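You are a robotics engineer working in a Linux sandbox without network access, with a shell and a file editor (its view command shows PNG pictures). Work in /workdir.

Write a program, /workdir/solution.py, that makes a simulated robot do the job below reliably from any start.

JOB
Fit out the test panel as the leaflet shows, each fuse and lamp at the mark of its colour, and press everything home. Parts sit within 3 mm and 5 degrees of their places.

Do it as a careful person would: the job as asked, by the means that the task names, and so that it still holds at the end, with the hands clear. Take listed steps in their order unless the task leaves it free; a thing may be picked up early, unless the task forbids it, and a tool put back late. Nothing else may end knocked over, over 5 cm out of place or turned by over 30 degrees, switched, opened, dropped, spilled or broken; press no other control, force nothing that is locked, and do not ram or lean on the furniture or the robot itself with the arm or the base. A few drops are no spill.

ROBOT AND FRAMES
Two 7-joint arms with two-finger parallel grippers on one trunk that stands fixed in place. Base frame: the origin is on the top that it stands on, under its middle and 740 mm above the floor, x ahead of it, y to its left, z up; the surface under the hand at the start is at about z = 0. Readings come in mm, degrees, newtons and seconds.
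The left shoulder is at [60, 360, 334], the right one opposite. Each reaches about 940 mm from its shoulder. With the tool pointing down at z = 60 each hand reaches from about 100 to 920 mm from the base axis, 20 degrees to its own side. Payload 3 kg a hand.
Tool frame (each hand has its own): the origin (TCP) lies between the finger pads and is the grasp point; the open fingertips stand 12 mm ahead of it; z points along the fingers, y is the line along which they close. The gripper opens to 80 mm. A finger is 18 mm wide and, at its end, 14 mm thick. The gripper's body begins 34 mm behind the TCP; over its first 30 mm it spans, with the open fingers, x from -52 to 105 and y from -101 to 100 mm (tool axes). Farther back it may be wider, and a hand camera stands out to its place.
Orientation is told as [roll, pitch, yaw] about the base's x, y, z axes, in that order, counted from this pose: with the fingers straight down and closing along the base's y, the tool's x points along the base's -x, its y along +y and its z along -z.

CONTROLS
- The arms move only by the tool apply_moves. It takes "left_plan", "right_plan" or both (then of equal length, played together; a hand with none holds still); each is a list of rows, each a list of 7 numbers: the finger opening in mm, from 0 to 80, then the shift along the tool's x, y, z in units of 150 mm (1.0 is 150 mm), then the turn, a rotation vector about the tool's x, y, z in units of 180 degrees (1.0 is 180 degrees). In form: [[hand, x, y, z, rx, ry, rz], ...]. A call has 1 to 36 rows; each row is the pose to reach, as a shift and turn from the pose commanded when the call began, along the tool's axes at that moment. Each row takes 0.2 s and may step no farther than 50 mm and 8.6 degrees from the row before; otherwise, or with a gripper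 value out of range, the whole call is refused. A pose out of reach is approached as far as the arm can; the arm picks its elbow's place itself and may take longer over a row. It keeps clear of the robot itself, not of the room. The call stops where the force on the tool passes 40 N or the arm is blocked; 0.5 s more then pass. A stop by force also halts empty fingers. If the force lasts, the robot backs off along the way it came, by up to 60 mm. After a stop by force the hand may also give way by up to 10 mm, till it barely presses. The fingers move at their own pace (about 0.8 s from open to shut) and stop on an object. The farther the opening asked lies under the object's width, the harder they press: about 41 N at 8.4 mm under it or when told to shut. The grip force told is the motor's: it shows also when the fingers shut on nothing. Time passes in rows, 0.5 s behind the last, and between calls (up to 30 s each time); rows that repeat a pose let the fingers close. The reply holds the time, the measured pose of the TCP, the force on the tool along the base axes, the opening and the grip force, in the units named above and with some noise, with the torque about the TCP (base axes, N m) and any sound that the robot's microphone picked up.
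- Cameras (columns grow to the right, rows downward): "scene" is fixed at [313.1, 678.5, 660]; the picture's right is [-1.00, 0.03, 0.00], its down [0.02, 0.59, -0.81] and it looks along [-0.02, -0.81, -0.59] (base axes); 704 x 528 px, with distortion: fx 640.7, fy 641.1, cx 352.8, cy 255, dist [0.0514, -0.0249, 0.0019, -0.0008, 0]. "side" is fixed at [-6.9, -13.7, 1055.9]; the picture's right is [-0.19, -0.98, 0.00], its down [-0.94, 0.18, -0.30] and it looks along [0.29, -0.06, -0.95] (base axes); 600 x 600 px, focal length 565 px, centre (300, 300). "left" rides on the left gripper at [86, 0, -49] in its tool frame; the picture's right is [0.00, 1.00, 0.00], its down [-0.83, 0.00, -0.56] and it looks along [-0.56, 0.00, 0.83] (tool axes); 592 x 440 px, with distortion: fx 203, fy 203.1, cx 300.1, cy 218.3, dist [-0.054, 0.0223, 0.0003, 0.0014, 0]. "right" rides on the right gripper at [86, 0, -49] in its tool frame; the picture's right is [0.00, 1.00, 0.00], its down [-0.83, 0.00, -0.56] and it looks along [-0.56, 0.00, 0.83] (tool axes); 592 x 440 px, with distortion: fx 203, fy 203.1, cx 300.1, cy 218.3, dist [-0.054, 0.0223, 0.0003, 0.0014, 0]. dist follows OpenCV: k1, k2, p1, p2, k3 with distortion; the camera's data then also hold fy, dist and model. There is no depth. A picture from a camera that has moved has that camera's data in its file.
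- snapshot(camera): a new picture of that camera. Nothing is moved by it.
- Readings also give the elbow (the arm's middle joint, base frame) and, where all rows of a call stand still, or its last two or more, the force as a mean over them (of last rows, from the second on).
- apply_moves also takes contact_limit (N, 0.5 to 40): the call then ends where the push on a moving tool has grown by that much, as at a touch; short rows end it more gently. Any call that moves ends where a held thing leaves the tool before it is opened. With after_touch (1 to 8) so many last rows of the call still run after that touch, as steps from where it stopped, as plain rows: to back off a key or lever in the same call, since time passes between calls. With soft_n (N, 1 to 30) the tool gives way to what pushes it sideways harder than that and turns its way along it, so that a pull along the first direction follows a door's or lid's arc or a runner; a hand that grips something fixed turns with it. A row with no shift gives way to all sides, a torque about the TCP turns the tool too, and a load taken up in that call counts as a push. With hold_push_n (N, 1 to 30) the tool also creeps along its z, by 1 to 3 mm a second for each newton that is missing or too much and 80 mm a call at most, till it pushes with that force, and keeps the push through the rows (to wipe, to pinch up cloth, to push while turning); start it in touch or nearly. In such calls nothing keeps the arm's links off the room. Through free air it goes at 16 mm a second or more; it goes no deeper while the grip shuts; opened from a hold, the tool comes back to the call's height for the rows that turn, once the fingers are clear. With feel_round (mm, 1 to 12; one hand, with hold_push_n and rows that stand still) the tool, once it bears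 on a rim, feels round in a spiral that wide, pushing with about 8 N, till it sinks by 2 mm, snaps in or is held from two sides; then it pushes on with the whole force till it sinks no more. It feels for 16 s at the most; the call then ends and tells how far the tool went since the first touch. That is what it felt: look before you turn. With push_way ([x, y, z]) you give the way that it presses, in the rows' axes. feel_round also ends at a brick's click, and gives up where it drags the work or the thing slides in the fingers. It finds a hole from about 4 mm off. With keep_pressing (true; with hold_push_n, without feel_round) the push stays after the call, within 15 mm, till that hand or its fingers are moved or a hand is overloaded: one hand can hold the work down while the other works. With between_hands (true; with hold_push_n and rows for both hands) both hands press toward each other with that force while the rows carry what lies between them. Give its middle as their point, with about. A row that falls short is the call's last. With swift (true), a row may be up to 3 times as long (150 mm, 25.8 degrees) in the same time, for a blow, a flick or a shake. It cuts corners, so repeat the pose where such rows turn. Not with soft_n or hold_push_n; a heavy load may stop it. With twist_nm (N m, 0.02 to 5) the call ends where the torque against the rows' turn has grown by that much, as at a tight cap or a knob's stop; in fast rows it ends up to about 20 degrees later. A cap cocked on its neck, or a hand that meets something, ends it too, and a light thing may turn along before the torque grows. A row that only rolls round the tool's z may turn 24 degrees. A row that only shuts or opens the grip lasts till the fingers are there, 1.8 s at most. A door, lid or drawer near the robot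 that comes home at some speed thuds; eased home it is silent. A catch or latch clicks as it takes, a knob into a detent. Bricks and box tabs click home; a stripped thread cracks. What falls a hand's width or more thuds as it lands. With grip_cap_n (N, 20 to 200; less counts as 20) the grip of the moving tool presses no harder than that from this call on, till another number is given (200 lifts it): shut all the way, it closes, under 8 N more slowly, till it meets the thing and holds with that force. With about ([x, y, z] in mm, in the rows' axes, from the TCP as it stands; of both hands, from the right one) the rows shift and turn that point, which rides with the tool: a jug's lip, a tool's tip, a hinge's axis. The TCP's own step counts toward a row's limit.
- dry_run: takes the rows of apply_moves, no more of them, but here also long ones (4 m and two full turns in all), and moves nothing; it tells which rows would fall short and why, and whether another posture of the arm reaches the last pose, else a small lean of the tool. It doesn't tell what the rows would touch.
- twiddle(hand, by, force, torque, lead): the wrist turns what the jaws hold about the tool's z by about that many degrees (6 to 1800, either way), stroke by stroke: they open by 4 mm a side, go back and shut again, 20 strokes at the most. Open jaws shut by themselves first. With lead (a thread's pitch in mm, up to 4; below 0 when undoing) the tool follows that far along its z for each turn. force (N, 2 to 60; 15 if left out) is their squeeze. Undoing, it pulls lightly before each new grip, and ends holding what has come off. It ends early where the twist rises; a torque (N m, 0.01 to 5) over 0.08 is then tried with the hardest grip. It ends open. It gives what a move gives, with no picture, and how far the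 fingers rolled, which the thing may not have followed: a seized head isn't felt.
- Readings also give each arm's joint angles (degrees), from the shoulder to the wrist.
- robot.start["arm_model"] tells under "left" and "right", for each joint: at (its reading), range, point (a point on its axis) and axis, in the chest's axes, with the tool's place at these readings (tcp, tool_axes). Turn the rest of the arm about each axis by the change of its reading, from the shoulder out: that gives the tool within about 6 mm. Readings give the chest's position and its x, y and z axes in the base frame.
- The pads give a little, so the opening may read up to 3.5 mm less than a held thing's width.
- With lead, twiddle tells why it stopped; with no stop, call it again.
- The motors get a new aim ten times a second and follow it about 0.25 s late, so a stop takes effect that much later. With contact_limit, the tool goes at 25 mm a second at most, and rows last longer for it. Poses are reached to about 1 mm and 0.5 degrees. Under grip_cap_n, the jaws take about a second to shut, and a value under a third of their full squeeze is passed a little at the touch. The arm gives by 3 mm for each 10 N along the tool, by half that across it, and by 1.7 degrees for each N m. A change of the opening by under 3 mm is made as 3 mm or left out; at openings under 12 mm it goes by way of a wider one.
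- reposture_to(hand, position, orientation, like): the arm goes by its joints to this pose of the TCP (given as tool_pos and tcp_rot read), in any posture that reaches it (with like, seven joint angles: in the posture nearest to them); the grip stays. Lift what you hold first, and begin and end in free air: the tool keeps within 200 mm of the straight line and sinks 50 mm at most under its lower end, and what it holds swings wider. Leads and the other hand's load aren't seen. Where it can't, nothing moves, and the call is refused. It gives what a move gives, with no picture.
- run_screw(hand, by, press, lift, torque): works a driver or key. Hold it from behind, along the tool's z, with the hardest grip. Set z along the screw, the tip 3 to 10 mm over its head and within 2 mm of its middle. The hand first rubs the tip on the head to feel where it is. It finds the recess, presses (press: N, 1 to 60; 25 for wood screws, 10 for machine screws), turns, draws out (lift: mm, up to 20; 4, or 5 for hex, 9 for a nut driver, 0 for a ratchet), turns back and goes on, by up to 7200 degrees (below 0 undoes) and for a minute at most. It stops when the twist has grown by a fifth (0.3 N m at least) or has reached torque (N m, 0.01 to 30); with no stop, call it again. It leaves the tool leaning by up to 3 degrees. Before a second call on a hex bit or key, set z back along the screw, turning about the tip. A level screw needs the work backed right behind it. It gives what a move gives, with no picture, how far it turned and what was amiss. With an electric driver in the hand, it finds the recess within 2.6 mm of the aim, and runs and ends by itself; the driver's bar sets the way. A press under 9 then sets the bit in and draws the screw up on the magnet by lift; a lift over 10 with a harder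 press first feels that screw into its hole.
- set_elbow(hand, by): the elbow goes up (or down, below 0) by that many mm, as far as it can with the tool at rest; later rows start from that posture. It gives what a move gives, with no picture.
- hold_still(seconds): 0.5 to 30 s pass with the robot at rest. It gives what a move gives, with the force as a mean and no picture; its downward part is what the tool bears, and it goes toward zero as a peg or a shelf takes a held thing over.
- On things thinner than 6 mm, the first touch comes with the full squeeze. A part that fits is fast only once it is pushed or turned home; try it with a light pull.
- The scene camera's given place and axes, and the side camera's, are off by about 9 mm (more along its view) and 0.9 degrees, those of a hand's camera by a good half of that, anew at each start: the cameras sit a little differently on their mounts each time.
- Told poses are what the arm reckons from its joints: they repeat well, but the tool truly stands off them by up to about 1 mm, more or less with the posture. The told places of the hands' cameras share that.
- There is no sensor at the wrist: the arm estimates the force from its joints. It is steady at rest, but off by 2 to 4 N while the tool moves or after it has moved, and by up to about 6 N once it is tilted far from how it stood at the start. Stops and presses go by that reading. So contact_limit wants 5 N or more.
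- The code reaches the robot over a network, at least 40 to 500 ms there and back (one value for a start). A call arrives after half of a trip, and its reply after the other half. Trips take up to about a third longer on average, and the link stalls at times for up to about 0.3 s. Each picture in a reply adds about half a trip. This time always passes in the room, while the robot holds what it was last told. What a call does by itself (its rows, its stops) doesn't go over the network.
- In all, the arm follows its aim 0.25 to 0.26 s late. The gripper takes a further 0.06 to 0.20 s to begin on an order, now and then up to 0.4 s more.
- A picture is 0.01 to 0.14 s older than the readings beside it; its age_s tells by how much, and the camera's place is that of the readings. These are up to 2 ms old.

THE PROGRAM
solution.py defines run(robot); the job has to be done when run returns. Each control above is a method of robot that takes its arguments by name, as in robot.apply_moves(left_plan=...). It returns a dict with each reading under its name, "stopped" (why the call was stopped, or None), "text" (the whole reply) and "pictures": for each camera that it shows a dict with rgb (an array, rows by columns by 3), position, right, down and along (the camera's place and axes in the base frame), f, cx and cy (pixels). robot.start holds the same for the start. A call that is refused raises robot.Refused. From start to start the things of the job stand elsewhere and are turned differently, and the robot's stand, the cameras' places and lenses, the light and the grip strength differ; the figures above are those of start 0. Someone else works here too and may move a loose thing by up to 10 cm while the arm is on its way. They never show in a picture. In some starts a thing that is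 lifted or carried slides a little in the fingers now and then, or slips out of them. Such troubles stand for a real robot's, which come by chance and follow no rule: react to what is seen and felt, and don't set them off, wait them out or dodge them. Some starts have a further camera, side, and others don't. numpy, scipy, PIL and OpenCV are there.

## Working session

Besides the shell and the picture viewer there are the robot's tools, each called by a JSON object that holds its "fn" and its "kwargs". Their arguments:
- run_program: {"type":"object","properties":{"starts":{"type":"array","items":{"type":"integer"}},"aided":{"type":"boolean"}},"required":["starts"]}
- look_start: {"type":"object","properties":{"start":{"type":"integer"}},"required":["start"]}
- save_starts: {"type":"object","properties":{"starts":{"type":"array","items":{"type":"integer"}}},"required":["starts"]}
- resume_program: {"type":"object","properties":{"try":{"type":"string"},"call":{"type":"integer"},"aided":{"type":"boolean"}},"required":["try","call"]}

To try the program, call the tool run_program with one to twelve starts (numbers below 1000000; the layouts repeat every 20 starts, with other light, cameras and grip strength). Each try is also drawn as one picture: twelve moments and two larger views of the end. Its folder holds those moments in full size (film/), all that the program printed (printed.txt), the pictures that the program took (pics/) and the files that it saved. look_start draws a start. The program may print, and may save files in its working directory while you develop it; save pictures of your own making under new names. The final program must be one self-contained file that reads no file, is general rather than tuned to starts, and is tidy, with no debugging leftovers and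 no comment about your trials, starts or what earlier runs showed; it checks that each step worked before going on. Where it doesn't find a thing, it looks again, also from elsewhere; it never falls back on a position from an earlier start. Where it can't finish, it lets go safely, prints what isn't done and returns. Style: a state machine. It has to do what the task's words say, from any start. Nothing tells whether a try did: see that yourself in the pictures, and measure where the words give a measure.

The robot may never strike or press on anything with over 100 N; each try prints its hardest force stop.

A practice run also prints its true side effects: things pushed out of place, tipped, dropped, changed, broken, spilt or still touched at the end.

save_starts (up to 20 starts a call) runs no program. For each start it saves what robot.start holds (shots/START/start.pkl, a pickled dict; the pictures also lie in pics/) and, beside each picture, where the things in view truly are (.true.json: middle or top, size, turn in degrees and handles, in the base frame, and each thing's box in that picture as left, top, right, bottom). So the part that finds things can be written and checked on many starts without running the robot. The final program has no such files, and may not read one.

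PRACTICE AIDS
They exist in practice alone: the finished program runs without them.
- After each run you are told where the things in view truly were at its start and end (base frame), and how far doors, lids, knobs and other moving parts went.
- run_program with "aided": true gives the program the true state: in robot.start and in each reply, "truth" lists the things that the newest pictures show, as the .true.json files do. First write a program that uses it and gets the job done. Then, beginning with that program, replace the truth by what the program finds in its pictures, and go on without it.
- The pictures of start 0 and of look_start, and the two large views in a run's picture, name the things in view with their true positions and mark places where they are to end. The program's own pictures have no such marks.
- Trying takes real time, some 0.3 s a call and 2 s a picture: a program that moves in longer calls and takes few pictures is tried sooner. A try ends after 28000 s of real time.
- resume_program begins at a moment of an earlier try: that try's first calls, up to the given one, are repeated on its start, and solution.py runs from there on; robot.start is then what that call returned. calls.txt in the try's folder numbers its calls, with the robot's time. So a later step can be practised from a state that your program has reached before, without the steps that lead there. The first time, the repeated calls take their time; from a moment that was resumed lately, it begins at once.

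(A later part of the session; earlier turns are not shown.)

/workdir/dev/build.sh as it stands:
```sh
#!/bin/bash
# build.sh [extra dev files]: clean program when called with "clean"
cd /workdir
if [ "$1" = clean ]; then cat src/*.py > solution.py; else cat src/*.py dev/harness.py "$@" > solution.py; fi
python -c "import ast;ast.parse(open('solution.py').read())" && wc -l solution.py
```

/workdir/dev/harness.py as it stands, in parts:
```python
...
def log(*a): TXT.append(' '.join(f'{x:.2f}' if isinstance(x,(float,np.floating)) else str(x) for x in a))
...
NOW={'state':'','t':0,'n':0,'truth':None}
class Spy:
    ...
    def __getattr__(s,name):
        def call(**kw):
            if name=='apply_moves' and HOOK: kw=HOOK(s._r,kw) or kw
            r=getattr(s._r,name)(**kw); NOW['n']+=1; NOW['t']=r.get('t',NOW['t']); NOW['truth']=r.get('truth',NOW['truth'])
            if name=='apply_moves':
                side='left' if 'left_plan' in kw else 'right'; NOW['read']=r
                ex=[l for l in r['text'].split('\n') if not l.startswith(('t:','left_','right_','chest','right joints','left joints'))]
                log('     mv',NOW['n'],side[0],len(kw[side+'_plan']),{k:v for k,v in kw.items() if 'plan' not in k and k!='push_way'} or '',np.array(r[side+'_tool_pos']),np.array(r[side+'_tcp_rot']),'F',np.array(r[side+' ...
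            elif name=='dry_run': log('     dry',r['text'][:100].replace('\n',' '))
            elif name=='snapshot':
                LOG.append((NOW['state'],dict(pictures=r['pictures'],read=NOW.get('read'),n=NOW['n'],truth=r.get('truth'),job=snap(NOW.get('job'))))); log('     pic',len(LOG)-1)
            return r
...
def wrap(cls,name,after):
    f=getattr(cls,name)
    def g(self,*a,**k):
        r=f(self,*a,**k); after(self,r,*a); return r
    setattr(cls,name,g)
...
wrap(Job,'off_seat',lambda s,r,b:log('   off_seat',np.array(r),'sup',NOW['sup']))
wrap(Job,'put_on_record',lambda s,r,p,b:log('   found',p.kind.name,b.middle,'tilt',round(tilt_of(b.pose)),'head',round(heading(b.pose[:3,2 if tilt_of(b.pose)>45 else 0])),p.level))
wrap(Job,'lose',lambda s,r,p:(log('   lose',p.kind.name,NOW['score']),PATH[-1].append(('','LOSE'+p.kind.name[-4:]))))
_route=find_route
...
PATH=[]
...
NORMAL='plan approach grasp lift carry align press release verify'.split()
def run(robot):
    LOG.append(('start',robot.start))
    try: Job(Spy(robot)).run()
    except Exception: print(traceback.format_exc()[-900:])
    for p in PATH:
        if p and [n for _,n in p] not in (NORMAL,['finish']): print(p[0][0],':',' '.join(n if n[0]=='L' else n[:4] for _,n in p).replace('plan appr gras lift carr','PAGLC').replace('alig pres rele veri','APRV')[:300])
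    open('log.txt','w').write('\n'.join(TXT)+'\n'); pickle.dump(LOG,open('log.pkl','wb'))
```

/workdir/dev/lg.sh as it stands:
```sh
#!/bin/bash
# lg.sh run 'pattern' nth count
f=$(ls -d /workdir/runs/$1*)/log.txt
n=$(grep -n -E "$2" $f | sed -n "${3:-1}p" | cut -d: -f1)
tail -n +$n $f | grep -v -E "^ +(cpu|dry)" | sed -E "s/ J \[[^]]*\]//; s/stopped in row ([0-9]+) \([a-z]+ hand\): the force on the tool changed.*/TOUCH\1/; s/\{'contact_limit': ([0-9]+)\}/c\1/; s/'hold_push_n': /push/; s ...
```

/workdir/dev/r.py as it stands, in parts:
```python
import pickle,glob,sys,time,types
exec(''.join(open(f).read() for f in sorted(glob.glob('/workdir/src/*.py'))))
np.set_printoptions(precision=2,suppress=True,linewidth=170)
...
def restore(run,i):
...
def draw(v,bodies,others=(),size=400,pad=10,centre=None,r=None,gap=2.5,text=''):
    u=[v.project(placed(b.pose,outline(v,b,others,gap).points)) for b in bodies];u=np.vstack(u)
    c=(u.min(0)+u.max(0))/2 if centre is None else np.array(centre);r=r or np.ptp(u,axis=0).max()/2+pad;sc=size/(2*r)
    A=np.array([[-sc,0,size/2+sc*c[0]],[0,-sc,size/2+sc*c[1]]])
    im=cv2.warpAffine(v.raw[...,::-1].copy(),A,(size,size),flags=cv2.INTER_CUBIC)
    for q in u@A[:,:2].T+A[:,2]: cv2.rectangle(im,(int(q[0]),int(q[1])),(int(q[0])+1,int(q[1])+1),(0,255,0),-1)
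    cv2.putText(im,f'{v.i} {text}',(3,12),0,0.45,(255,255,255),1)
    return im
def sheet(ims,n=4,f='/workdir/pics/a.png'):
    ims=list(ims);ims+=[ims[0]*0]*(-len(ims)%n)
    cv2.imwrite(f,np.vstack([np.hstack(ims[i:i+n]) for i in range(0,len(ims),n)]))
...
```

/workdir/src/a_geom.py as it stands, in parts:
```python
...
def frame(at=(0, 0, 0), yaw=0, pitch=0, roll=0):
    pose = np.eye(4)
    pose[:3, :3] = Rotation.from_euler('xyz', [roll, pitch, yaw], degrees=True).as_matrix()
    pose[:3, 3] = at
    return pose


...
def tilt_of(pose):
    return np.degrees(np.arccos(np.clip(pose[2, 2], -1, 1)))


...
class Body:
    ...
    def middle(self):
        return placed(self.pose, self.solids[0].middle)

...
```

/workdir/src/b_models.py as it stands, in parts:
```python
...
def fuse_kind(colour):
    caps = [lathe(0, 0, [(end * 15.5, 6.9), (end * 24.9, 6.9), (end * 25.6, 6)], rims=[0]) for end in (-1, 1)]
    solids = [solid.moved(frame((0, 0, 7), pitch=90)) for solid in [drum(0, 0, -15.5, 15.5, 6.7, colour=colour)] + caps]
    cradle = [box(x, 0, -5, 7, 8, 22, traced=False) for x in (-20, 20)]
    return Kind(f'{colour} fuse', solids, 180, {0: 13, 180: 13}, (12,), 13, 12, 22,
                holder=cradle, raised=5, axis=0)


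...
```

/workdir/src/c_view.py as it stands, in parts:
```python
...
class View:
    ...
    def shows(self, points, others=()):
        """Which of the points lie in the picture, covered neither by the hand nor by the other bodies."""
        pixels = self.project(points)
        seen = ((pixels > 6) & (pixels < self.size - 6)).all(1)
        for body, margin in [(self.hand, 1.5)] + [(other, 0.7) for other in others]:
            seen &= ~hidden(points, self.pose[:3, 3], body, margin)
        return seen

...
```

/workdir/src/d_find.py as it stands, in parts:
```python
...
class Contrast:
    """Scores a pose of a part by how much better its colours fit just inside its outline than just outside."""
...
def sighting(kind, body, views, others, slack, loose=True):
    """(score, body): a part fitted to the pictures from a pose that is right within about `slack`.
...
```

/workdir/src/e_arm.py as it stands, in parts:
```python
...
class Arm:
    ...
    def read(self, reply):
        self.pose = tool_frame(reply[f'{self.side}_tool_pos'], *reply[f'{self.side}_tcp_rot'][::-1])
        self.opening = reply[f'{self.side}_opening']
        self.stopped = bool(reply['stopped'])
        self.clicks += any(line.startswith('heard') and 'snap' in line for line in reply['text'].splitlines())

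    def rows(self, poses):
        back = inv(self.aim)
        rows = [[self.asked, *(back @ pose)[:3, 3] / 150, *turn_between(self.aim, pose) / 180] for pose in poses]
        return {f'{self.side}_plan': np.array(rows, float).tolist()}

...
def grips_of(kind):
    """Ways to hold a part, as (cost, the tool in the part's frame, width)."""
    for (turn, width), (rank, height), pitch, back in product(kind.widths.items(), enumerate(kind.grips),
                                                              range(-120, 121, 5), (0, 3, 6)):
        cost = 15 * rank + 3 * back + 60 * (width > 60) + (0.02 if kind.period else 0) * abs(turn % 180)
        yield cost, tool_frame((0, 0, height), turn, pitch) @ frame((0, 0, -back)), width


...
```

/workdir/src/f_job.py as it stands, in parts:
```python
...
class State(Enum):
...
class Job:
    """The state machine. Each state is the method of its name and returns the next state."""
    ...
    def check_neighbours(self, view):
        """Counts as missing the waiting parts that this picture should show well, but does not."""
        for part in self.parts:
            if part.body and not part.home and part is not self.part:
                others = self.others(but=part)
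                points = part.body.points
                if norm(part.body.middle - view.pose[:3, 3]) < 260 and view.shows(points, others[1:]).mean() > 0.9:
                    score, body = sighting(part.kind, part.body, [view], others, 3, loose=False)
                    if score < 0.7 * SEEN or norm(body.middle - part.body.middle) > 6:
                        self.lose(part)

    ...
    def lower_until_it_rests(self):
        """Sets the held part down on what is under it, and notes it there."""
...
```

{"fn": "run_program", "kwargs": {"starts": [9,2,3,0,12,13]}}

```text
start 9: the program ran to its end; ended at 646 s after 468 calls; force stops 0; side effects: none; picture: runs/016_start9/film.png
truly, at the start (base frame, mm): big can capacitor middle [325.0, -355.0, 47.0], turned -90.0 degrees; small can capacitor middle [325.0, -435.0, 41.0], turned -90.0 degrees; red fuse middle [280.0, 159.0, 24.0], turned -90.0 degrees; yellow fuse middle [280.0, 94.0, 24.0], turned -90.0 degrees; blue fuse middle [280.0, 224.0, 24.0], turned -90.0 degrees; porcelain fuse cover middle [400.0, 225.0, 33.0], turned -90.0 degrees; porcelain fuse cover middle [400.0, 160.0, 33.0], turned -90.0 degrees; porcelain fuse cover middle [400.0, 95.0, 33.0], turned -90.0 degrees; red pilot lamp middle [205.0, 95.0, 31.0], turned -90.0 degrees; yellow pilot lamp middle [205.0, 225.0, 31.0], turned -90.0 degrees; blue pilot lamp middle [205.0, 160.0, 31.0], turned -90.0 degrees; mushroom knob middle [410.0, -395.0, 25.0], turned -90.0 degrees; plug-in relay middle [235.0, -355.0, 40.0], turned -90.0 degrees; plug-in relay middle [235.0, -435.0, 40.0], turned -90.0 degrees; test panel leaflet middle [595.0, -120.0, 133.0], turned -90.0 degrees; test panel middle [280.0, -120.0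, 36.0], turned -90.0 degrees
truly, at the end (base frame, mm): big can capacitor middle [338.0, -178.0, 71.0], turned -75.0 degrees; small can capacitor middle [338.0, -242.0, 65.0], turned -75.0 degrees; red fuse middle [241.0, 2.0, 56.0], turned -90.0 degrees; yellow fuse middle [240.0, -56.0, 56.0], turned -90.0 degrees; blue fuse middle [241.0, -114.0, 56.0], turned -90.0 degrees; porcelain fuse cover middle [240.0, 2.0, 57.0], turned -90.0 degrees; porcelain fuse cover middle [240.0, -56.0, 57.0], turned -90.0 degrees; porcelain fuse cover middle [240.0, -114.0, 57.0], turned -90.0 degrees; red pilot lamp middle [338.0, 2.0, 56.0], turned -75.0 degrees; yellow pilot lamp middle [338.0, -56.0, 56.0], turned -89.0 degrees; blue pilot lamp middle [338.0, -114.0, 56.0], turned -76.0 degrees; mushroom knob middle [278.0, -210.0, 59.0], turned -105.0 degrees; plug-in relay middle [218.0, -178.0, 65.0], turned -90.0 degrees; plug-in relay middle [218.0, -242.0, 65.0], turned -90.0 degrees; towel middle [123.0, 600.0, 20.0], its own corners [[53.0, 642.0, 1.0], [11.0, 548.0, 16.0], [268.0, 559.0, 1.0], [219.0, 688.0, 1.0]], 28% lying open; test panel middle [280.0, -120.0, 36.0], turned -90.0 degrees
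All parts are fitted and pressed home.
yellow fuse : plan appr LOSEfuse plan sear PAGLC APRV
blue lamp : plan appr PAGLC APRV

start 2: the program ran to its end; ended at 598 s after 448 calls; force stops 0; side effects: none; picture: runs/016_start2/film.png
truly, at the start (base frame, mm): big can capacitor middle [325.0, -355.0, 47.0], turned -90.0 degrees; small can capacitor middle [325.0, -435.0, 41.0], turned -90.0 degrees; red fuse middle [280.0, 159.0, 24.0], turned -90.0 degrees; yellow fuse middle [280.0, 94.0, 24.0], turned -90.0 degrees; blue fuse middle [280.0, 224.0, 24.0], turned -90.0 degrees; porcelain fuse cover middle [400.0, 225.0, 33.0], turned -90.0 degrees; porcelain fuse cover middle [400.0, 160.0, 33.0], turned -90.0 degrees; porcelain fuse cover middle [400.0, 95.0, 33.0], turned -90.0 degrees; red pilot lamp middle [205.0, 95.0, 31.0], turned -90.0 degrees; yellow pilot lamp middle [205.0, 225.0, 31.0], turned -90.0 degrees; blue pilot lamp middle [205.0, 160.0, 31.0], turned -90.0 degrees; mushroom knob middle [410.0, -395.0, 25.0], turned -90.0 degrees; plug-in relay middle [235.0, -355.0, 40.0], turned -90.0 degrees; plug-in relay middle [235.0, -435.0, 40.0], turned -90.0 degrees; test panel leaflet middle [599.0, -112.0, 133.0], turned -91.0 degrees
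truly, at the end (base frame, mm): big can capacitor middle [338.0, -178.0, 71.0], turned -120.0 degrees; small can capacitor middle [338.0, -242.0, 65.0], turned -75.0 degrees; red fuse middle [241.0, 2.0, 56.0], turned -90.0 degrees; yellow fuse middle [241.0, -56.0, 56.0], turned -90.0 degrees; blue fuse middle [241.0, -114.0, 56.0], turned -90.0 degrees; porcelain fuse cover middle [240.0, -56.0, 57.0], turned -90.0 degrees; porcelain fuse cover middle [240.0, -114.0, 57.0], turned -90.0 degrees; porcelain fuse cover middle [240.0, 2.0, 57.0], turned -90.0 degrees; red pilot lamp middle [338.0, 2.0, 56.0], turned -75.0 degrees; yellow pilot lamp middle [338.0, -56.0, 56.0], turned -90.0 degrees; blue pilot lamp middle [338.0, -114.0, 56.0], turned -75.0 degrees; mushroom knob middle [278.0, -210.0, 59.0], turned -105.0 degrees; plug-in relay middle [218.0, -178.0, 65.0], turned -90.0 degrees; plug-in relay middle [218.0, -242.0, 65.0], turned -90.0 degrees; towel middle [123.0, 600.0, 20.0], its own corners [[53.0, 643.0, 1.0], [10.0, 548.0, 16.0], [268.0, 559.0, 1.0], [219.0, 689.0, 1.0]], 28% lying open; test panel middle [280.0, -120.0, 36.0], turned -90.0 degrees
All parts are fitted and pressed home.
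knob : plan appr PAGLC APRV

start 3: the program ran to its end; ended at 583 s after 440 calls; force stops 0; side effects: none; picture: runs/016_start3/film.png
truly, at the start (base frame, mm): big can capacitor middle [325.0, -355.0, 47.0], turned -90.0 degrees; small can capacitor middle [325.0, -435.0, 41.0], turned -90.0 degrees; red fuse middle [280.0, 159.0, 24.0], turned -90.0 degrees; yellow fuse middle [280.0, 94.0, 24.0], turned -90.0 degrees; blue fuse middle [280.0, 224.0, 24.0], turned -90.0 degrees; porcelain fuse cover middle [400.0, 225.0, 33.0], turned -90.0 degrees; porcelain fuse cover middle [400.0, 160.0, 33.0], turned -90.0 degrees; porcelain fuse cover middle [400.0, 95.0, 33.0], turned -90.0 degrees; red pilot lamp middle [205.0, 95.0, 31.0], turned -90.0 degrees; yellow pilot lamp middle [205.0, 225.0, 31.0], turned -90.0 degrees; blue pilot lamp middle [205.0, 160.0, 31.0], turned -90.0 degrees; mushroom knob middle [410.0, -395.0, 25.0], turned -90.0 degrees; plug-in relay middle [235.0, -355.0, 40.0], turned -90.0 degrees; plug-in relay middle [235.0, -435.0, 40.0], turned -90.0 degrees; test panel leaflet middle [597.0, -8.0, 133.0], turned -91.0 degrees; test panel middle [280.0, -120.0, 36.0], turned -90.0 degrees
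truly, at the end (base frame, mm): big can capacitor middle [338.0, -178.0, 71.0], turned -76.0 degrees; small can capacitor middle [338.0, -242.0, 65.0], turned -75.0 degrees; red fuse middle [241.0, 2.0, 56.0], turned -90.0 degrees; yellow fuse middle [241.0, -56.0, 56.0], turned -90.0 degrees; blue fuse middle [241.0, -114.0, 56.0], turned -90.0 degrees; porcelain fuse cover middle [240.0, 2.0, 57.0], turned -90.0 degrees; porcelain fuse cover middle [240.0, -114.0, 57.0], turned -90.0 degrees; porcelain fuse cover middle [240.0, -56.0, 57.0], turned -90.0 degrees; red pilot lamp middle [338.0, 2.0, 56.0], turned -75.0 degrees; yellow pilot lamp middle [338.0, -56.0, 56.0], turned -90.0 degrees; blue pilot lamp middle [338.0, -114.0, 56.0], turned -75.0 degrees; mushroom knob middle [278.0, -210.0, 59.0], turned -105.0 degrees; plug-in relay middle [218.0, -242.0, 65.0], turned -90.0 degrees; plug-in relay middle [218.0, -178.0, 65.0], turned -90.0 degrees; towel middle [123.0, 600.0, 20.0], its own corners [[53.0, 643.0, 1.0], [10.0, 548.0, 16.0], [268.0, 559.0, 1.0], [219.0, 689.0, 1.0]], 28% lying open; test panel middle [280.0, -120.0, 36.0], turned -90.0 degrees
All parts are fitted and pressed home.

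start 0: the program ran to its end; ended at 551 s after 442 calls; force stops 1, the hardest at 46 N; side effects: none; picture: runs/016_start0/film.png
truly, at the start (base frame, mm): big can capacitor middle [325.0, -355.0, 47.0], turned -90.0 degrees; small can capacitor middle [325.0, -435.0, 41.0], turned -90.0 degrees; red fuse middle [280.0, 159.0, 24.0], turned -90.0 degrees; yellow fuse middle [280.0, 94.0, 24.0], turned -90.0 degrees; blue fuse middle [280.0, 224.0, 24.0], turned -90.0 degrees; porcelain fuse cover middle [400.0, 225.0, 33.0], turned -90.0 degrees; porcelain fuse cover middle [400.0, 160.0, 33.0], turned -90.0 degrees; porcelain fuse cover middle [400.0, 95.0, 33.0], turned -90.0 degrees; red pilot lamp middle [205.0, 95.0, 31.0], turned -90.0 degrees; yellow pilot lamp middle [205.0, 225.0, 31.0], turned -90.0 degrees; blue pilot lamp middle [205.0, 160.0, 31.0], turned -90.0 degrees; mushroom knob middle [410.0, -395.0, 25.0], turned -90.0 degrees; plug-in relay middle [235.0, -355.0, 40.0], turned -90.0 degrees; plug-in relay middle [235.0, -435.0, 40.0], turned -90.0 degrees; test panel leaflet middle [599.0, -98.0, 133.0], turned -91.0 degrees; panel parts board middle [325.0, -120.0, 13.0], turned -90.0 degrees
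truly, at the end (base frame, mm): big can capacitor middle [338.0, -178.0, 71.0], turned -75.0 degrees; small can capacitor middle [338.0, -242.0, 65.0], turned -75.0 degrees; red fuse middle [241.0, 2.0, 56.0], turned -90.0 degrees; yellow fuse middle [240.0, -56.0, 56.0], turned -90.0 degrees; blue fuse middle [240.0, -114.0, 56.0], turned -90.0 degrees; porcelain fuse cover middle [240.0, 2.0, 57.0], turned -90.0 degrees; porcelain fuse cover middle [240.0, -114.0, 57.0], turned -90.0 degrees; porcelain fuse cover middle [240.0, -56.0, 57.0], turned -90.0 degrees; red pilot lamp middle [338.0, 2.0, 56.0], turned -61.0 degrees; yellow pilot lamp middle [338.0, -56.0, 56.0], turned -90.0 degrees; blue pilot lamp middle [338.0, -114.0, 56.0], turned -74.0 degrees; mushroom knob middle [278.0, -210.0, 59.0], turned -105.0 degrees; plug-in relay middle [218.0, -178.0, 65.0], turned -90.0 degrees; plug-in relay middle [218.0, -242.0, 65.0], turned -90.0 degrees; towel middle [123.0, 600.0, 20.0], its own corners [[53.0, 642.0, 1.0], [11.0, 548.0, 16.0], [268.0, 559.0, 1.0], [219.0, 688.0, 1.0]], 28% lying open; test panel middle [280.0, -120.0, 36.0], turned -90.0 degrees
All parts are fitted and pressed home.

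start 12: the program ran to its end; ended at 573 s after 442 calls; force stops 1, the hardest at 40 N; side effects: none; picture: runs/016_start12/film.png
truly, at the start (base frame, mm): big can capacitor middle [325.0, -355.0, 47.0], turned -90.0 degrees; small can capacitor middle [325.0, -435.0, 41.0], turned -90.0 degrees; red fuse middle [280.0, 159.0, 24.0], turned -90.0 degrees; yellow fuse middle [280.0, 94.0, 24.0], turned -90.0 degrees; blue fuse middle [280.0, 224.0, 24.0], turned -90.0 degrees; porcelain fuse cover middle [400.0, 225.0, 33.0], turned -90.0 degrees; porcelain fuse cover middle [400.0, 160.0, 33.0], turned -90.0 degrees; porcelain fuse cover middle [400.0, 95.0, 33.0], turned -90.0 degrees; red pilot lamp middle [205.0, 95.0, 31.0], turned -90.0 degrees; yellow pilot lamp middle [205.0, 225.0, 31.0], turned -90.0 degrees; blue pilot lamp middle [205.0, 160.0, 31.0], turned -90.0 degrees; mushroom knob middle [410.0, -395.0, 25.0], turned -90.0 degrees; plug-in relay middle [235.0, -355.0, 40.0], turned -90.0 degrees; plug-in relay middle [235.0, -435.0, 40.0], turned -90.0 degrees; test panel leaflet middle [595.0, -120.0, 133.0], turned -90.0 degrees; panel parts board middle [325.0, -120.0, 13.0], turned -90.0 degrees
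truly, at the end (base frame, mm): big can capacitor middle [338.0, -178.0, 71.0], turned -75.0 degrees; small can capacitor middle [338.0, -242.0, 65.0], turned -75.0 degrees; red fuse middle [241.0, 2.0, 56.0], turned -90.0 degrees; yellow fuse middle [241.0, -56.0, 56.0], turned -90.0 degrees; blue fuse middle [241.0, -114.0, 56.0], turned -90.0 degrees; porcelain fuse cover middle [240.0, 2.0, 57.0], turned -90.0 degrees; porcelain fuse cover middle [240.0, -114.0, 57.0], turned -90.0 degrees; porcelain fuse cover middle [240.0, -56.0, 57.0], turned -90.0 degrees; red pilot lamp middle [338.0, 2.0, 56.0], turned -75.0 degrees; yellow pilot lamp middle [338.0, -56.0, 56.0], turned -93.0 degrees; blue pilot lamp middle [338.0, -114.0, 56.0], turned -74.0 degrees; mushroom knob middle [278.0, -210.0, 59.0], turned -106.0 degrees; plug-in relay middle [218.0, -242.0, 65.0], turned -90.0 degrees; plug-in relay middle [219.0, -178.0, 65.0], turned -90.0 degrees; test panel middle [280.0, -120.0, 36.0], turned -90.0 degrees; panel parts board middle [325.0, -120.0, 13.0], turned -90.0 degrees
All parts are fitted and pressed home.

start 13: the program ran to its end; ended at 568 s after 451 calls; force stops 0; side effects: none; picture: runs/016_start13/film.png
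truly, at the start (base frame, mm): big can capacitor middle [325.0, -355.0, 47.0], turned -90.0 degrees; small can capacitor middle [325.0, -435.0, 41.0], turned -90.0 degrees; red fuse middle [280.0, 159.0, 24.0], turned -90.0 degrees; yellow fuse middle [280.0, 94.0, 24.0], turned -90.0 degrees; blue fuse middle [280.0, 224.0, 24.0], turned -90.0 degrees; porcelain fuse cover middle [400.0, 225.0, 33.0], turned -90.0 degrees; porcelain fuse cover middle [400.0, 160.0, 33.0], turned -90.0 degrees; porcelain fuse cover middle [400.0, 95.0, 33.0], turned -90.0 degrees; red pilot lamp middle [205.0, 95.0, 31.0], turned -90.0 degrees; yellow pilot lamp middle [205.0, 225.0, 31.0], turned -90.0 degrees; blue pilot lamp middle [205.0, 160.0, 31.0], turned -90.0 degrees; mushroom knob middle [410.0, -395.0, 25.0], turned -90.0 degrees; plug-in relay middle [235.0, -355.0, 40.0], turned -90.0 degrees; plug-in relay middle [235.0, -435.0, 40.0], turned -90.0 degrees; test panel leaflet middle [595.0, -120.0, 133.0], turned -90.0 degrees; test panel middle [280.0, -120.0, 36.0], turned -90.0 degrees
truly, at the end (base frame, mm): big can capacitor middle [338.0, -178.0, 71.0], turned -75.0 degrees; small can capacitor middle [338.0, -242.0, 65.0], turned -75.0 degrees; red fuse middle [240.0, 2.0, 56.0], turned -90.0 degrees; yellow fuse middle [240.0, -56.0, 56.0], turned -90.0 degrees; blue fuse middle [241.0, -114.0, 56.0], turned -90.0 degrees; porcelain fuse cover middle [240.0, 2.0, 57.0], turned -90.0 degrees; porcelain fuse cover middle [240.0, -114.0, 57.0], turned -90.0 degrees; porcelain fuse cover middle [240.0, -56.0, 57.0], turned -90.0 degrees; red pilot lamp middle [338.0, 2.0, 56.0], turned -74.0 degrees; yellow pilot lamp middle [338.0, -56.0, 56.0], turned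 -89.0 degrees; blue pilot lamp middle [338.0, -114.0, 56.0], turned -73.0 degrees; mushroom knob middle [278.0, -210.0, 59.0], turned -91.0 degrees; plug-in relay middle [218.0, -178.0, 65.0], turned -90.0 degrees; plug-in relay middle [218.0, -242.0, 65.0], turned -90.0 degrees; towel middle [123.0, 600.0, 20.0], its own corners [[53.0, 643.0, 1.0], [10.0, 548.0, 16.0], [268.0, 559.0, 1.0], [219.0, 689.0, 1.0]], 28% lying open; test panel middle [280.0, -120.0, 36.0], turned -90.0 degrees
All parts are fitted and pressed home.
yellow fuse : plan appr LOSElamp plan sear PAGLC APRV
```

```bash
cd /workdir; for r in 016_start0 016_start12; do n=$(grep -n 'stopped' runs/$r/log.txt | grep -v 'changed' | head -1 | cut -d: -f1); sed -n "$((n-8)),$((n+6))p" runs/$r/log.txt | grep -v cpu | cut -c1-260; echo; done; grep -h -B4 -A16 ' lose' runs/016_start9/log.txt runs/016_start13/log.txt | grep 'lose\|found\|follow\|pic'; grep found runs/016_start9/log.txt runs/016_start13/log.txt | grep 'fuse \[\|lamp'
```

```text
     mv 432 r 6 {'contact_limit': 8} [ 217.1 -242.2   89.1] [ 0.  34.9  0.3] F [-1.   0.   0.2] w 27.00 J [-43 -20  78 169  42  59  -8] 
     pic 100
   held True [ -0.4  -0.7 -35.5  -0.1  -0.1  -0.2]
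   panel True [ 279.8 -121.2   35.2   -0.1] seat [ 217.5 -243.    37.2]
     mv 434 r 2 {'contact_limit': 8} [ 217.8 -242.2   88.2] [ 0.  34.9  0.3] F [-0.6 -0.3 -0.4] w 27.00 J [-44 -19  79 169  42  58  -8] 
## relay press t 537.60 call 434
     mv 435 r 8 {'contact_limit': 6} [ 218.1 -242.3   80.7] [ 0.  34.9  0.2] F [-1.6  0.2  1.1] w 27.00 J [-48 -16  82 168  40  56  -6] stopped in row 5 (right hand): the force on the tool changed by as much as was asked; the commanded pose now lies on the row
     mv 436 r 14 {'hold_push_n': 25, 'soft_n': 3} [ 218.5 -242.1   72.3] [-0.1 35.5  0. ] F [-1.2 -0.9  1.3] w 27.00 J [-57 -11  90 168  37  52  -4] heard: snap | stops so far: 1, the hardest at 46 N | stopped in row 9 (right hand): the force on the tool passe
   off_seat [ 0.6 -0.4  0.5] sup 0.55
     mv 437 r 6 {'hold_push_n': 5, 'soft_n': 3} [ 218.4 -242.    72.3] [-0.2 35.6  0. ] F [-7.8 -3.2 23.2] w 27.00 J [-57 -11  90 168  36  51  -3] stops so far: 1, the hardest at 46 N
## relay release t 543.30 call 437
     mv 438 r 3  [ 218.3 -242.    72.3] [-0.1 35.5  0. ] F [-0.4 -0.4 -0.6] w 35.10 J [-57 -11  90 168  36  51  -3] stops so far: 1, the hardest at 46 N
     mv 439 r 4  [ 218.3 -242.   104.8] [-0.1 35.5  0. ] F [-0.3 -1.2 -1.9] w 35.10 J [-37 -23  71 168  41  64  -7] stops so far: 1, the hardest at 46 N

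## red fuse press t 164.30 call 110
     mv 111 l 9 {'contact_limit': 6} [240.2   2.2  65.3] [-0.1  5.2 -0.2] F [0.7 2.7 2.7] w 12.50 J [ 40  13  20 154   1  17  60] stopped in row 7 (left hand): the force on the tool changed by as much as was asked; the commanded pose now lies on the row's line
     mv 112 l 14 {'hold_push_n': 22, 'soft_n': 3} [240.2   2.   59.5] [ 0.8  6.2 -0.3] F [-1.4  4.3 22.5] w 12.50 J [ 40  14  20 153   0  18  59] heard: snap
   off_seat [ 0.6 -0.9  1.2] sup 0.18
     mv 113 l 6 {'hold_push_n': 5, 'soft_n': 3} [240.2   2.1  59.7] [ 0.9  6.2 -0.3] F [ 2.4 -1.6  3.6] w 12.50 J [ 40  14  20 153   0  18  59] 
## red fuse release t 171.70 call 113
     mv 114 l 3  [239.5   2.7  59.6] [ 0.7  6.4 -0.5] F [ 1.6  3.3 -0.2] w 17.50 J [ 40  14  21 153   1  18  59] stops so far: 1, the hardest at 40 N | stopped in row 1 (left hand): the force on the tool passed its limit at 40 N (the readings are from after th
     mv 115 l 4  [239.7   2.7  94.3] [ 0.7  6.4 -0.5] F [2.3 1.3 0.1] w 20.50 J [ 38   7  24 154   6  24  56] stops so far: 1, the hardest at 40 N
## red fuse verify t 174.10 call 115
     pic 34
   panel True [ 280.  -120.5   35.8    0. ] seat [239.9   1.5  48.8]
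   off_seat [ 0.2 -0.5  0.3] sup 0.96

     pic 23
   follow 1.12 [280.   94.3  16.1  -0.   -0.  179.6] score 0.80 level True
   lose red fuse 0.18
     pic 24
     pic 25
     pic 26
   found red fuse [280.1 158.9  22.8] tilt 22 head -1 True
     pic 23
   follow 1.38 [279.1  95.7  16.3   0.   -0.    0.7] score 0.75 level True
   lose blue lamp 0.25
     pic 24
     pic 25
     pic 26
   found blue lamp [204.3 160.6  41.3] tilt 4 head 0 True
runs/016_start9/log.txt:   found blue lamp [204.8 160.6  41.3] tilt 8 head 0 False
runs/016_start9/log.txt:   found yellow lamp [205.  224.9  41.5] tilt 3 head 0 True
runs/016_start9/log.txt:   found red lamp [203.7  95.4  41.4] tilt 5 head 0 True
runs/016_start9/log.txt:   found yellow fuse [279.   93.8  23.3] tilt 7 head 176 True
runs/016_start9/log.txt:   found blue fuse [279.7 223.8  23.3] tilt 1 head 0 True
runs/016_start9/log.txt:   found red fuse [279.6 162.4  26.4] tilt 3 head 2 False
runs/016_start9/log.txt:   found red fuse [280.1 158.9  22.8] tilt 22 head -1 True
runs/016_start9/log.txt:   found blue lamp [204.9 160.5  40.7] tilt 5 head 0 True
runs/016_start9/log.txt:   found blue lamp [204.9 160.5  41.2] tilt 0 head 0 True
runs/016_start13/log.txt:   found red lamp [203.6  95.4  40.6] tilt 7 head 0 True
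runs/016_start13/log.txt:   found blue lamp [206.3 160.7  42. ] tilt 8 head 0 False
runs/016_start13/log.txt:   found yellow lamp [205.6 225.4  42.6] tilt 5 head 0 True
runs/016_start13/log.txt:   found yellow fuse [279.4  94.4  22.5] tilt 11 head -3 True
runs/016_start13/log.txt:   found red fuse [280.3 159.9  23.5] tilt 5 head -1 True
runs/016_start13/log.txt:   found blue fuse [279.9 225.1  24. ] tilt 1 head 0 True
runs/016_start13/log.txt:   found blue lamp [204.3 160.6  41.3] tilt 4 head 0 True
```

```bash
cd /workdir; cat > dev/w1.py <<'E'
exec(open('/workdir/dev/r.py').read())
ims=[]
for run in sys.argv[1:]:
  L=open(f'runs/{run}/log.txt').read().split('\n')
  last=None
  for l in L:
    if l.startswith('     pic'): last=int(l.split()[1])
    if l.startswith('   lose') and len(ims)<12:
        j,v=restore(run,last); name=' '.join(l.split()[1:-1])
        for p in [q for q in j.parts if q.kind.name==name and q.body and not q.home]:
          others=j.others(but=p)
          if not v.shows(p.body.middle[None])[0]: continue
          s,b=sighting(p.kind,p.body,[v],others,3,loose=False)
          c=Contrast(p.kind.solids,[v],others)(b,[v],others)[0]
          print(run,last,name,round(s,2),round(c,2),b.middle,p.body.middle)
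          ims.append(draw(v,[b],others,pad=30,text=name))
sheet(ims,min(4,len(ims)))
E
python dev/w1.py 016_start9 016_start13; ls pics | head -50
```

```text
016_start9 23 red fuse 0.18 0.1 [278.33 160.73  26.41] [279.56 162.42  26.41]
016_start13 23 blue lamp 0.25 0.24 [206.27 161.59  42.04] [206.27 160.72  42.04]
a.png
all_scene0.png
all_scene1.png
all_side0.png
all_side1.png
b.png
e1_L0.png
e1_L1.png
e1_L2.png
e1_L3.png
e1_L4.png
e1_L5.png
e1_L6.png
e1_L7.png
e1_L8.png
e1_R0.png
e1_R1.png
e1_R2.png
e1_R3.png
e1_R4.png
e1_R5.png
e1_R6.png
e1_R7.png
leaf_a.png
leaf_b.png
```

```bash
cd /workdir; dev/lg.sh 016_start12 'red fuse plan' 1 26 400; grep -h 'route' runs/016_start*/log.txt | sed -E 's/np.(int|float)64//; s/array//g; s/ +/ /g' | cut -c1-140 | head -16
```

```text
## red fuse plan t 142.50
 route 2 dry 8 ('left', np.int64(13), ([279.3, 158.5, 28.3, 0.6, 5. , 0. ]), ([239.9, 1.7, 60.9, -0.1, 5. , 0. ]))
## red fuse approach t 142.50
 mv 97 l 7 [278.6 159.1 86.1] [-0.2 5.2 0.8] F [0.2 1.4 -1.1] w 26.70 
29: follow 0.31 [279.3 158.8 16.3 -0. -0. -0.2] score 0.83 level True
## red fuse grasp t 146.70
 mv 99 l 2 [278.9 159.5 57.9] [-0.2 5.3 -0.2] F [1.3 1.2 1.8] w 26.70 
 mv 100 l 7 c10 [279.4 158.7 27.8] [-0.2 5.2 -0.2] F [1.2 1.2 1.1] w 26.70 
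30: follow 0.28 [279.5 159. 16.3 0. -0. 0.1] score 0.71 level True
 mv 102 l 3 [279.3 159.1 27.8] [-0.1 5.2 -0.2] F [1.4 4.3 1.1] w 12.50 
 off_seat [162.2 -32.5 0.1] sup 0.84
## red fuse lift t 152.10
 mv 103 l 6 c9 [279.3 158.7 45.5] [-0.2 5.2 -0.2] F [1.1 3.5 -0.4] w 12.50 
 mv 104 l 3 [279.2 158.6 98.5] [-0.2 5.3 -0.2] F [-0.7 0.7 0.9] w 12.50 
31: held True [0.2 -0.2 -11.5 -0.1 0. 0.1]
## red fuse carry t 155.20
 mv 106 l 6 [239.1 1.8 97.7] [-0.2 5.3 -0.2] F [1.8 1.5 0.8] w 12.50 
## red fuse align t 158.70
32: held True [0.2 -0.2 -11.5 -0.1 -0.1 0.3]
32: panel True [279.9 -120.5 35.9 0. ] seat [239.8 1.5 49. ]
 mv 108 l 6 c8 [239.8 1.7 76.8] [-0.2 5.2 -0.2] F [2.1 2.4 2.5] w 12.50 
33: held True [0.3 -0.1 -11.5 -0.1 -0.2 0.2]
33: panel True [279.9 -120.3 35.9 0. ] seat [239.8 1.7 48.9]
 mv 110 l 2 c8 [239.9 1.8 76.8] [-0.2 5.2 -0.2] F [2. 2.5 2.5] w 12.50 
## red fuse press t 164.30
 mv 111 l 9 c6 [240.2 2.2 65.3] [-0.1 5.2 -0.2] F [0.7 2.7 2.7] w 12.50 TOUCH7
 route 2 dry 4 ('left', (13), ([280.6, 224.7, 30.5, -0.2, 15. , 0. ]), ([ 239.5, -114. , 62.6, 0.3, 15. , 0. ]))
 route 2 dry 2 ('left', (13), ([279.5, 93.8, 30.6, -0.9, -0. , 0. ]), ([238.6, -55. , 63. , 0.3, 0. , 0. ]))
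 route 2 dry 7 ('left', (13), ([280.7, 159.5, 33.6, -1.9, 10. , 0. ]), ([239.5, 2.6, 66. , 0.3, 10. , 0. ]))
 route 2 dry 2 ('left', (34.0), ([400.5, 160.8, 42.7, 0.1, 15. , 0. ]), ([ 239.8, -113.4, 67.2, 0.4, 15. , 0. ]))
 route 2 dry 2 ('left', (34.0), ([399.9, 95.2, 42.7, 0.2, 15. , 0. ]), ([238.3, -55.5, 67.2, 0.3, 15. , 0. ]))
 route 2 dry 2 ('left', (34.0), ([399.5, 225.9, 42.7, 0.1, 15. , 0. ]), ([238.3, 2.7, 67.2, 0.3, 15. , 0. ]))
 route 24 dry 22 ('left', (21), ([206.4, 159.9, 44.6, -15.1, 20. , 0. ]), ([ 338.4, -113. , 69.9, 0.4, 20. , 0. ]))
 route 24 dry 53 ('left', (21), ([206.3, 224.5, 44.3, -0. , 30. , 0. ]), ([338. , -55.2, 69.5, 0.4, 30. , 0. ]))
 route 24 dry 3 ('left', (21), ([204.6, 94.5, 44.6, -29.8, 15. , 0. ]), ([337.4, 2.6, 69.8, 0.4, 15. , 0. ]))
 route 24 dry 2 ('right', (25.8), ([ 323.9, -436.1, 49. , -15. , 15. , -0. ]), ([ 338.8, -241.5, 73.4, 0.4, 15. , 0. ]))
 route 24 dry 2 ('right', (34.8), ([ 324.1, -355.5, 61. , -15. , 15. , -0. ]), ([ 337.5, -178.8, 85.4, -0.1, 15. , 0. ]))
 route 24 dry 2 ('right', (31), ([ 410.3, -396.2, 41. , 0. , 15. , 0. ]), ([ 278.8, -211. , 75.9, -15.1, 15. , -0. ]))
 route 1 dry 2 ('right', (27), ([ 233.8, -356. , 47.7, -0.1, 30. , 0. ]), ([ 217.5, -178.6, 73.1, -0. , 30. , 0. ]))
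 route 1 dry 2 ('right', (27), ([ 233.9, -436. , 47.7, 0.1, 35. , 0. ]), ([ 217.6, -243.2, 73.3, -0. , 35. , 0. ]))
 route 2 dry 5 ('left', (13), ([280.4, 223.5, 31.2, 0. , 15. , 0. ]), ([ 240.7, -114.1, 63.3, -0. , 15. , 0. ]))
 route 2 dry 2 ('left', (13), ([279.7, 93.5, 31.3, -1.8, -0. , 0. ]), ([240. , -56.4, 63.6, -0. , 0. , 0. ]))
```

View /workdir/pics/leaf_a.png

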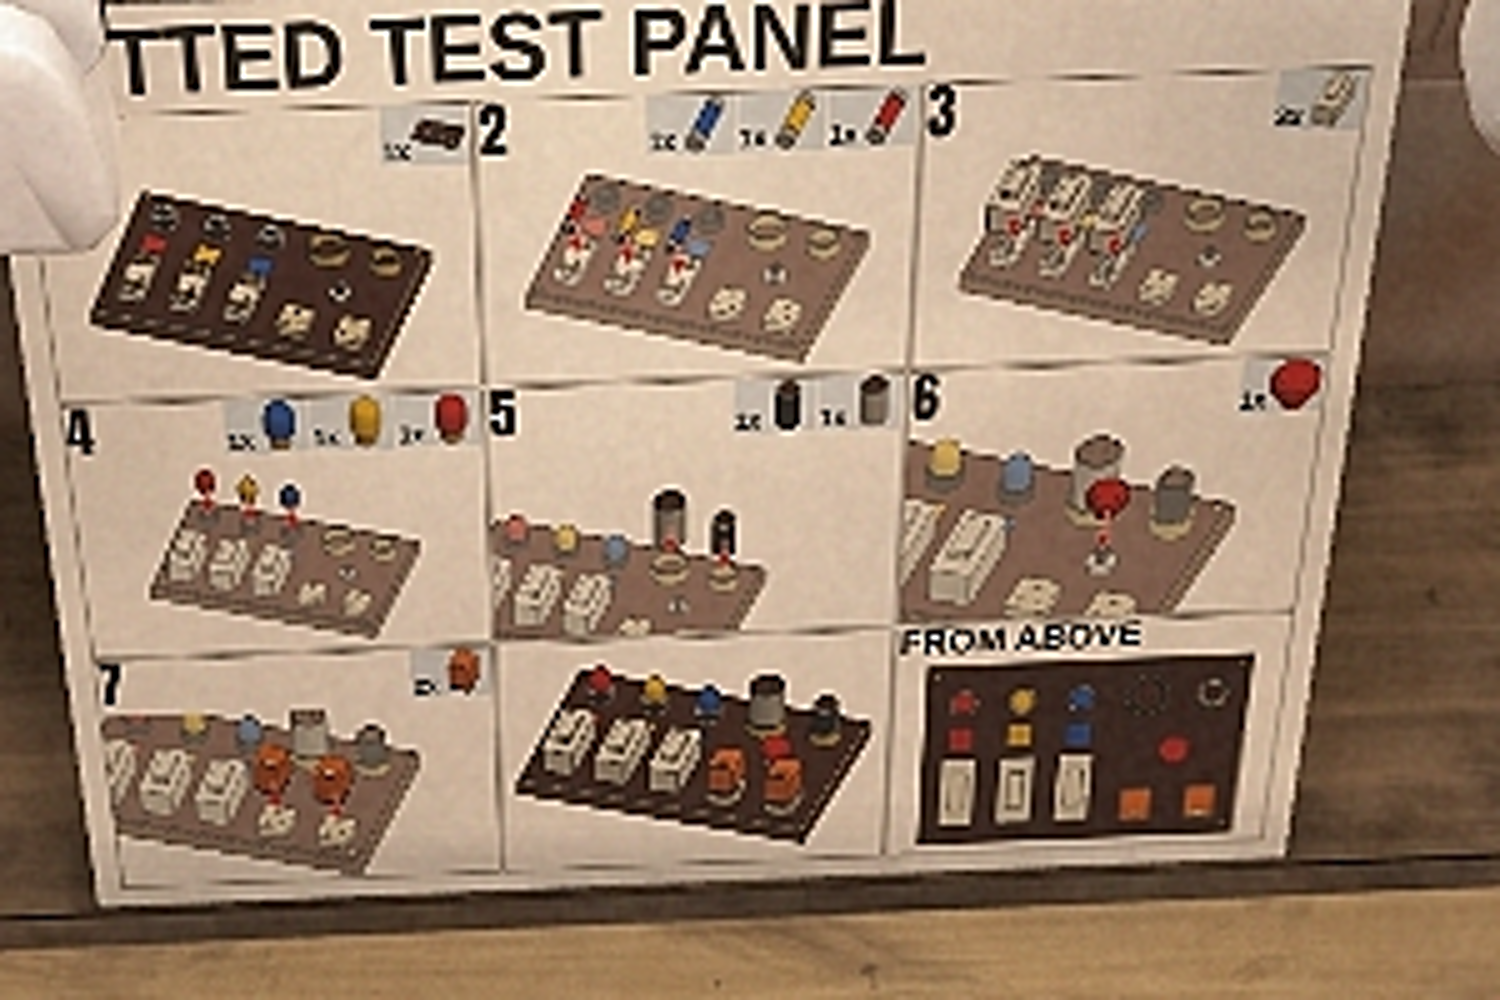

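```bash
cd /workdir; cat > dev/ed.py <<'E'
def sub(f,a,b):
    s=open(f).read(); assert s.count(a)==1,(f,s.count(a),a); open(f,'w').write(s.replace(a,b))
A,B,C,D,E,F=('/workdir/src/'+n+'.py' for n in 'a_geom b_models c_view d_find e_arm f_job'.split())
H='/workdir/dev/harness.py'
E
python - <<'E'
exec(open('dev/ed.py').read())
sub(B,"(12,), 13, 12, 22,","(13,), 13, 12, 22,")
sub(E,"cost = 15 * rank + 3 * back + 60","cost = 15 * rank + 1.5 * back ** 2 + 60")
sub(F,"if part.body and not part.home and part is not self.part:","if part.body and part.level and not part.home and part is not self.part:")
sub(H,"""            if name=='apply_moves' and HOOK: kw=HOOK(s._r,kw) or kw
            r=getattr(s._r,name)(**kw);""","""            r=(name=='apply_moves' and HOOK and HOOK(s._r,kw)) or getattr(s._r,name)(**kw);""")
sub(H,"PATH[-1].append(('','LOSE'+p.kind.name[-4:]))","PATH[-1].append(('','!'))")
sub(H,"""wrap(Job,'put_on_record',lambda s,r,p,b:log(""","""wrap(Job,'put_on_record',lambda s,r,p,b:PATH and p is s.part and 'approach' not in NOW['state'] and PATH[-1].append(('',f"({b.middle[0]:.0f},{b.middle[1]:.0f},{b.middle[2]:.0f} t{tilt_of(b.pose):.0f}{'' if p.level else '~'})")))
wrap(Job,'put_on_record',lambda s,r,p,b:log(""")
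s=open(H).read()
i=s.index("    for p in PATH:"); j=s.index("    open('log.txt'")
s=s[:i]+"""    for p in PATH:
        if p and [n for _,n in p] not in (NORMAL,['finish']):
            t=p[0][0]+': '+''.join(LET.get(n,n) for _,n in p).replace('PAGLC','+').replace('aprv','=')
            log('PATH',t); print(t if len(t)<VERBOSE else t[:VERBOSE-20]+'...'+t[-17:])
"""+s[j:]
s=s.replace("NORMAL=","VERBOSE=130\nLET=dict(plan='P',search='S',approach='A',grasp='G',lift='L',carry='C',align='a',press='p',release='r',verify='v',set_down='D',put_back='B',dropped='X',find_panel_again='F',finish='Z')\nNORMAL=")
open(H,'w').write(s)
E
cat > dev/inj.py <<'E'

# ======== drop injection (development only)
import random
WHICH=range(14); LIFT_SHARE=0.6
INJ={'rng':None,'plan':{},'done':set()}
def HOOK(robot,kw):
    j=NOW['job']
    if INJ['rng'] is None: INJ['rng']=random.Random(int(sum(robot.start['pictures']['left']['rgb'][::7,::7].ravel().astype(int))))
    if j.part is None or j.held is None: return None
    k=j.parts.index(j.part); rng=INJ['rng']
    if k in INJ['done'] or k not in WHICH: return None
    when=INJ['plan'].setdefault(k,'lift' if rng.random()<LIFT_SHARE else 'carry')
    if not NOW['state'].endswith(when) or 'contact_limit' in kw: return None
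    INJ['done'].add(k)
    key=[n for n in kw if n.endswith('_plan')][0]; rows=kw[key]
    n=rng.randint(1,max(1,len(rows)-1)); w=min(80,j.arm.opening+4)
    new=[list(r) for r in rows[:n]]+[list(rows[min(n+i,len(rows)-1)]) for i in range(2)]
    new[n-1][0]=new[n][0]=new[n+1][0]=w
    robot.apply_moves(**{key:new})
    r=dict(robot.apply_moves(**{key:[[0,0,0,0,0,0,0]]*3})); r['stopped']='injected'; log('   INJECT',when,n,len(rows))
    return r
_fin=Job.finish
def finish(self):
    if self.part and not self.part.home:
        log('   GIVEUP'); PATH[-1].append(('','GIVEUP')); self.part.home=True
        if self.held is not None: self.lower_until_it_rests()
        if self.part.body is None: self.part.body=Body(self.part.kind.solids,frame((0,800,0)))
        return State.NEXT_PART
    return _fin(self)
Job.finish=finish
MOST_TRIES=16
E
dev/build.sh dev/inj.py
```

```text
1595 solution.py
```

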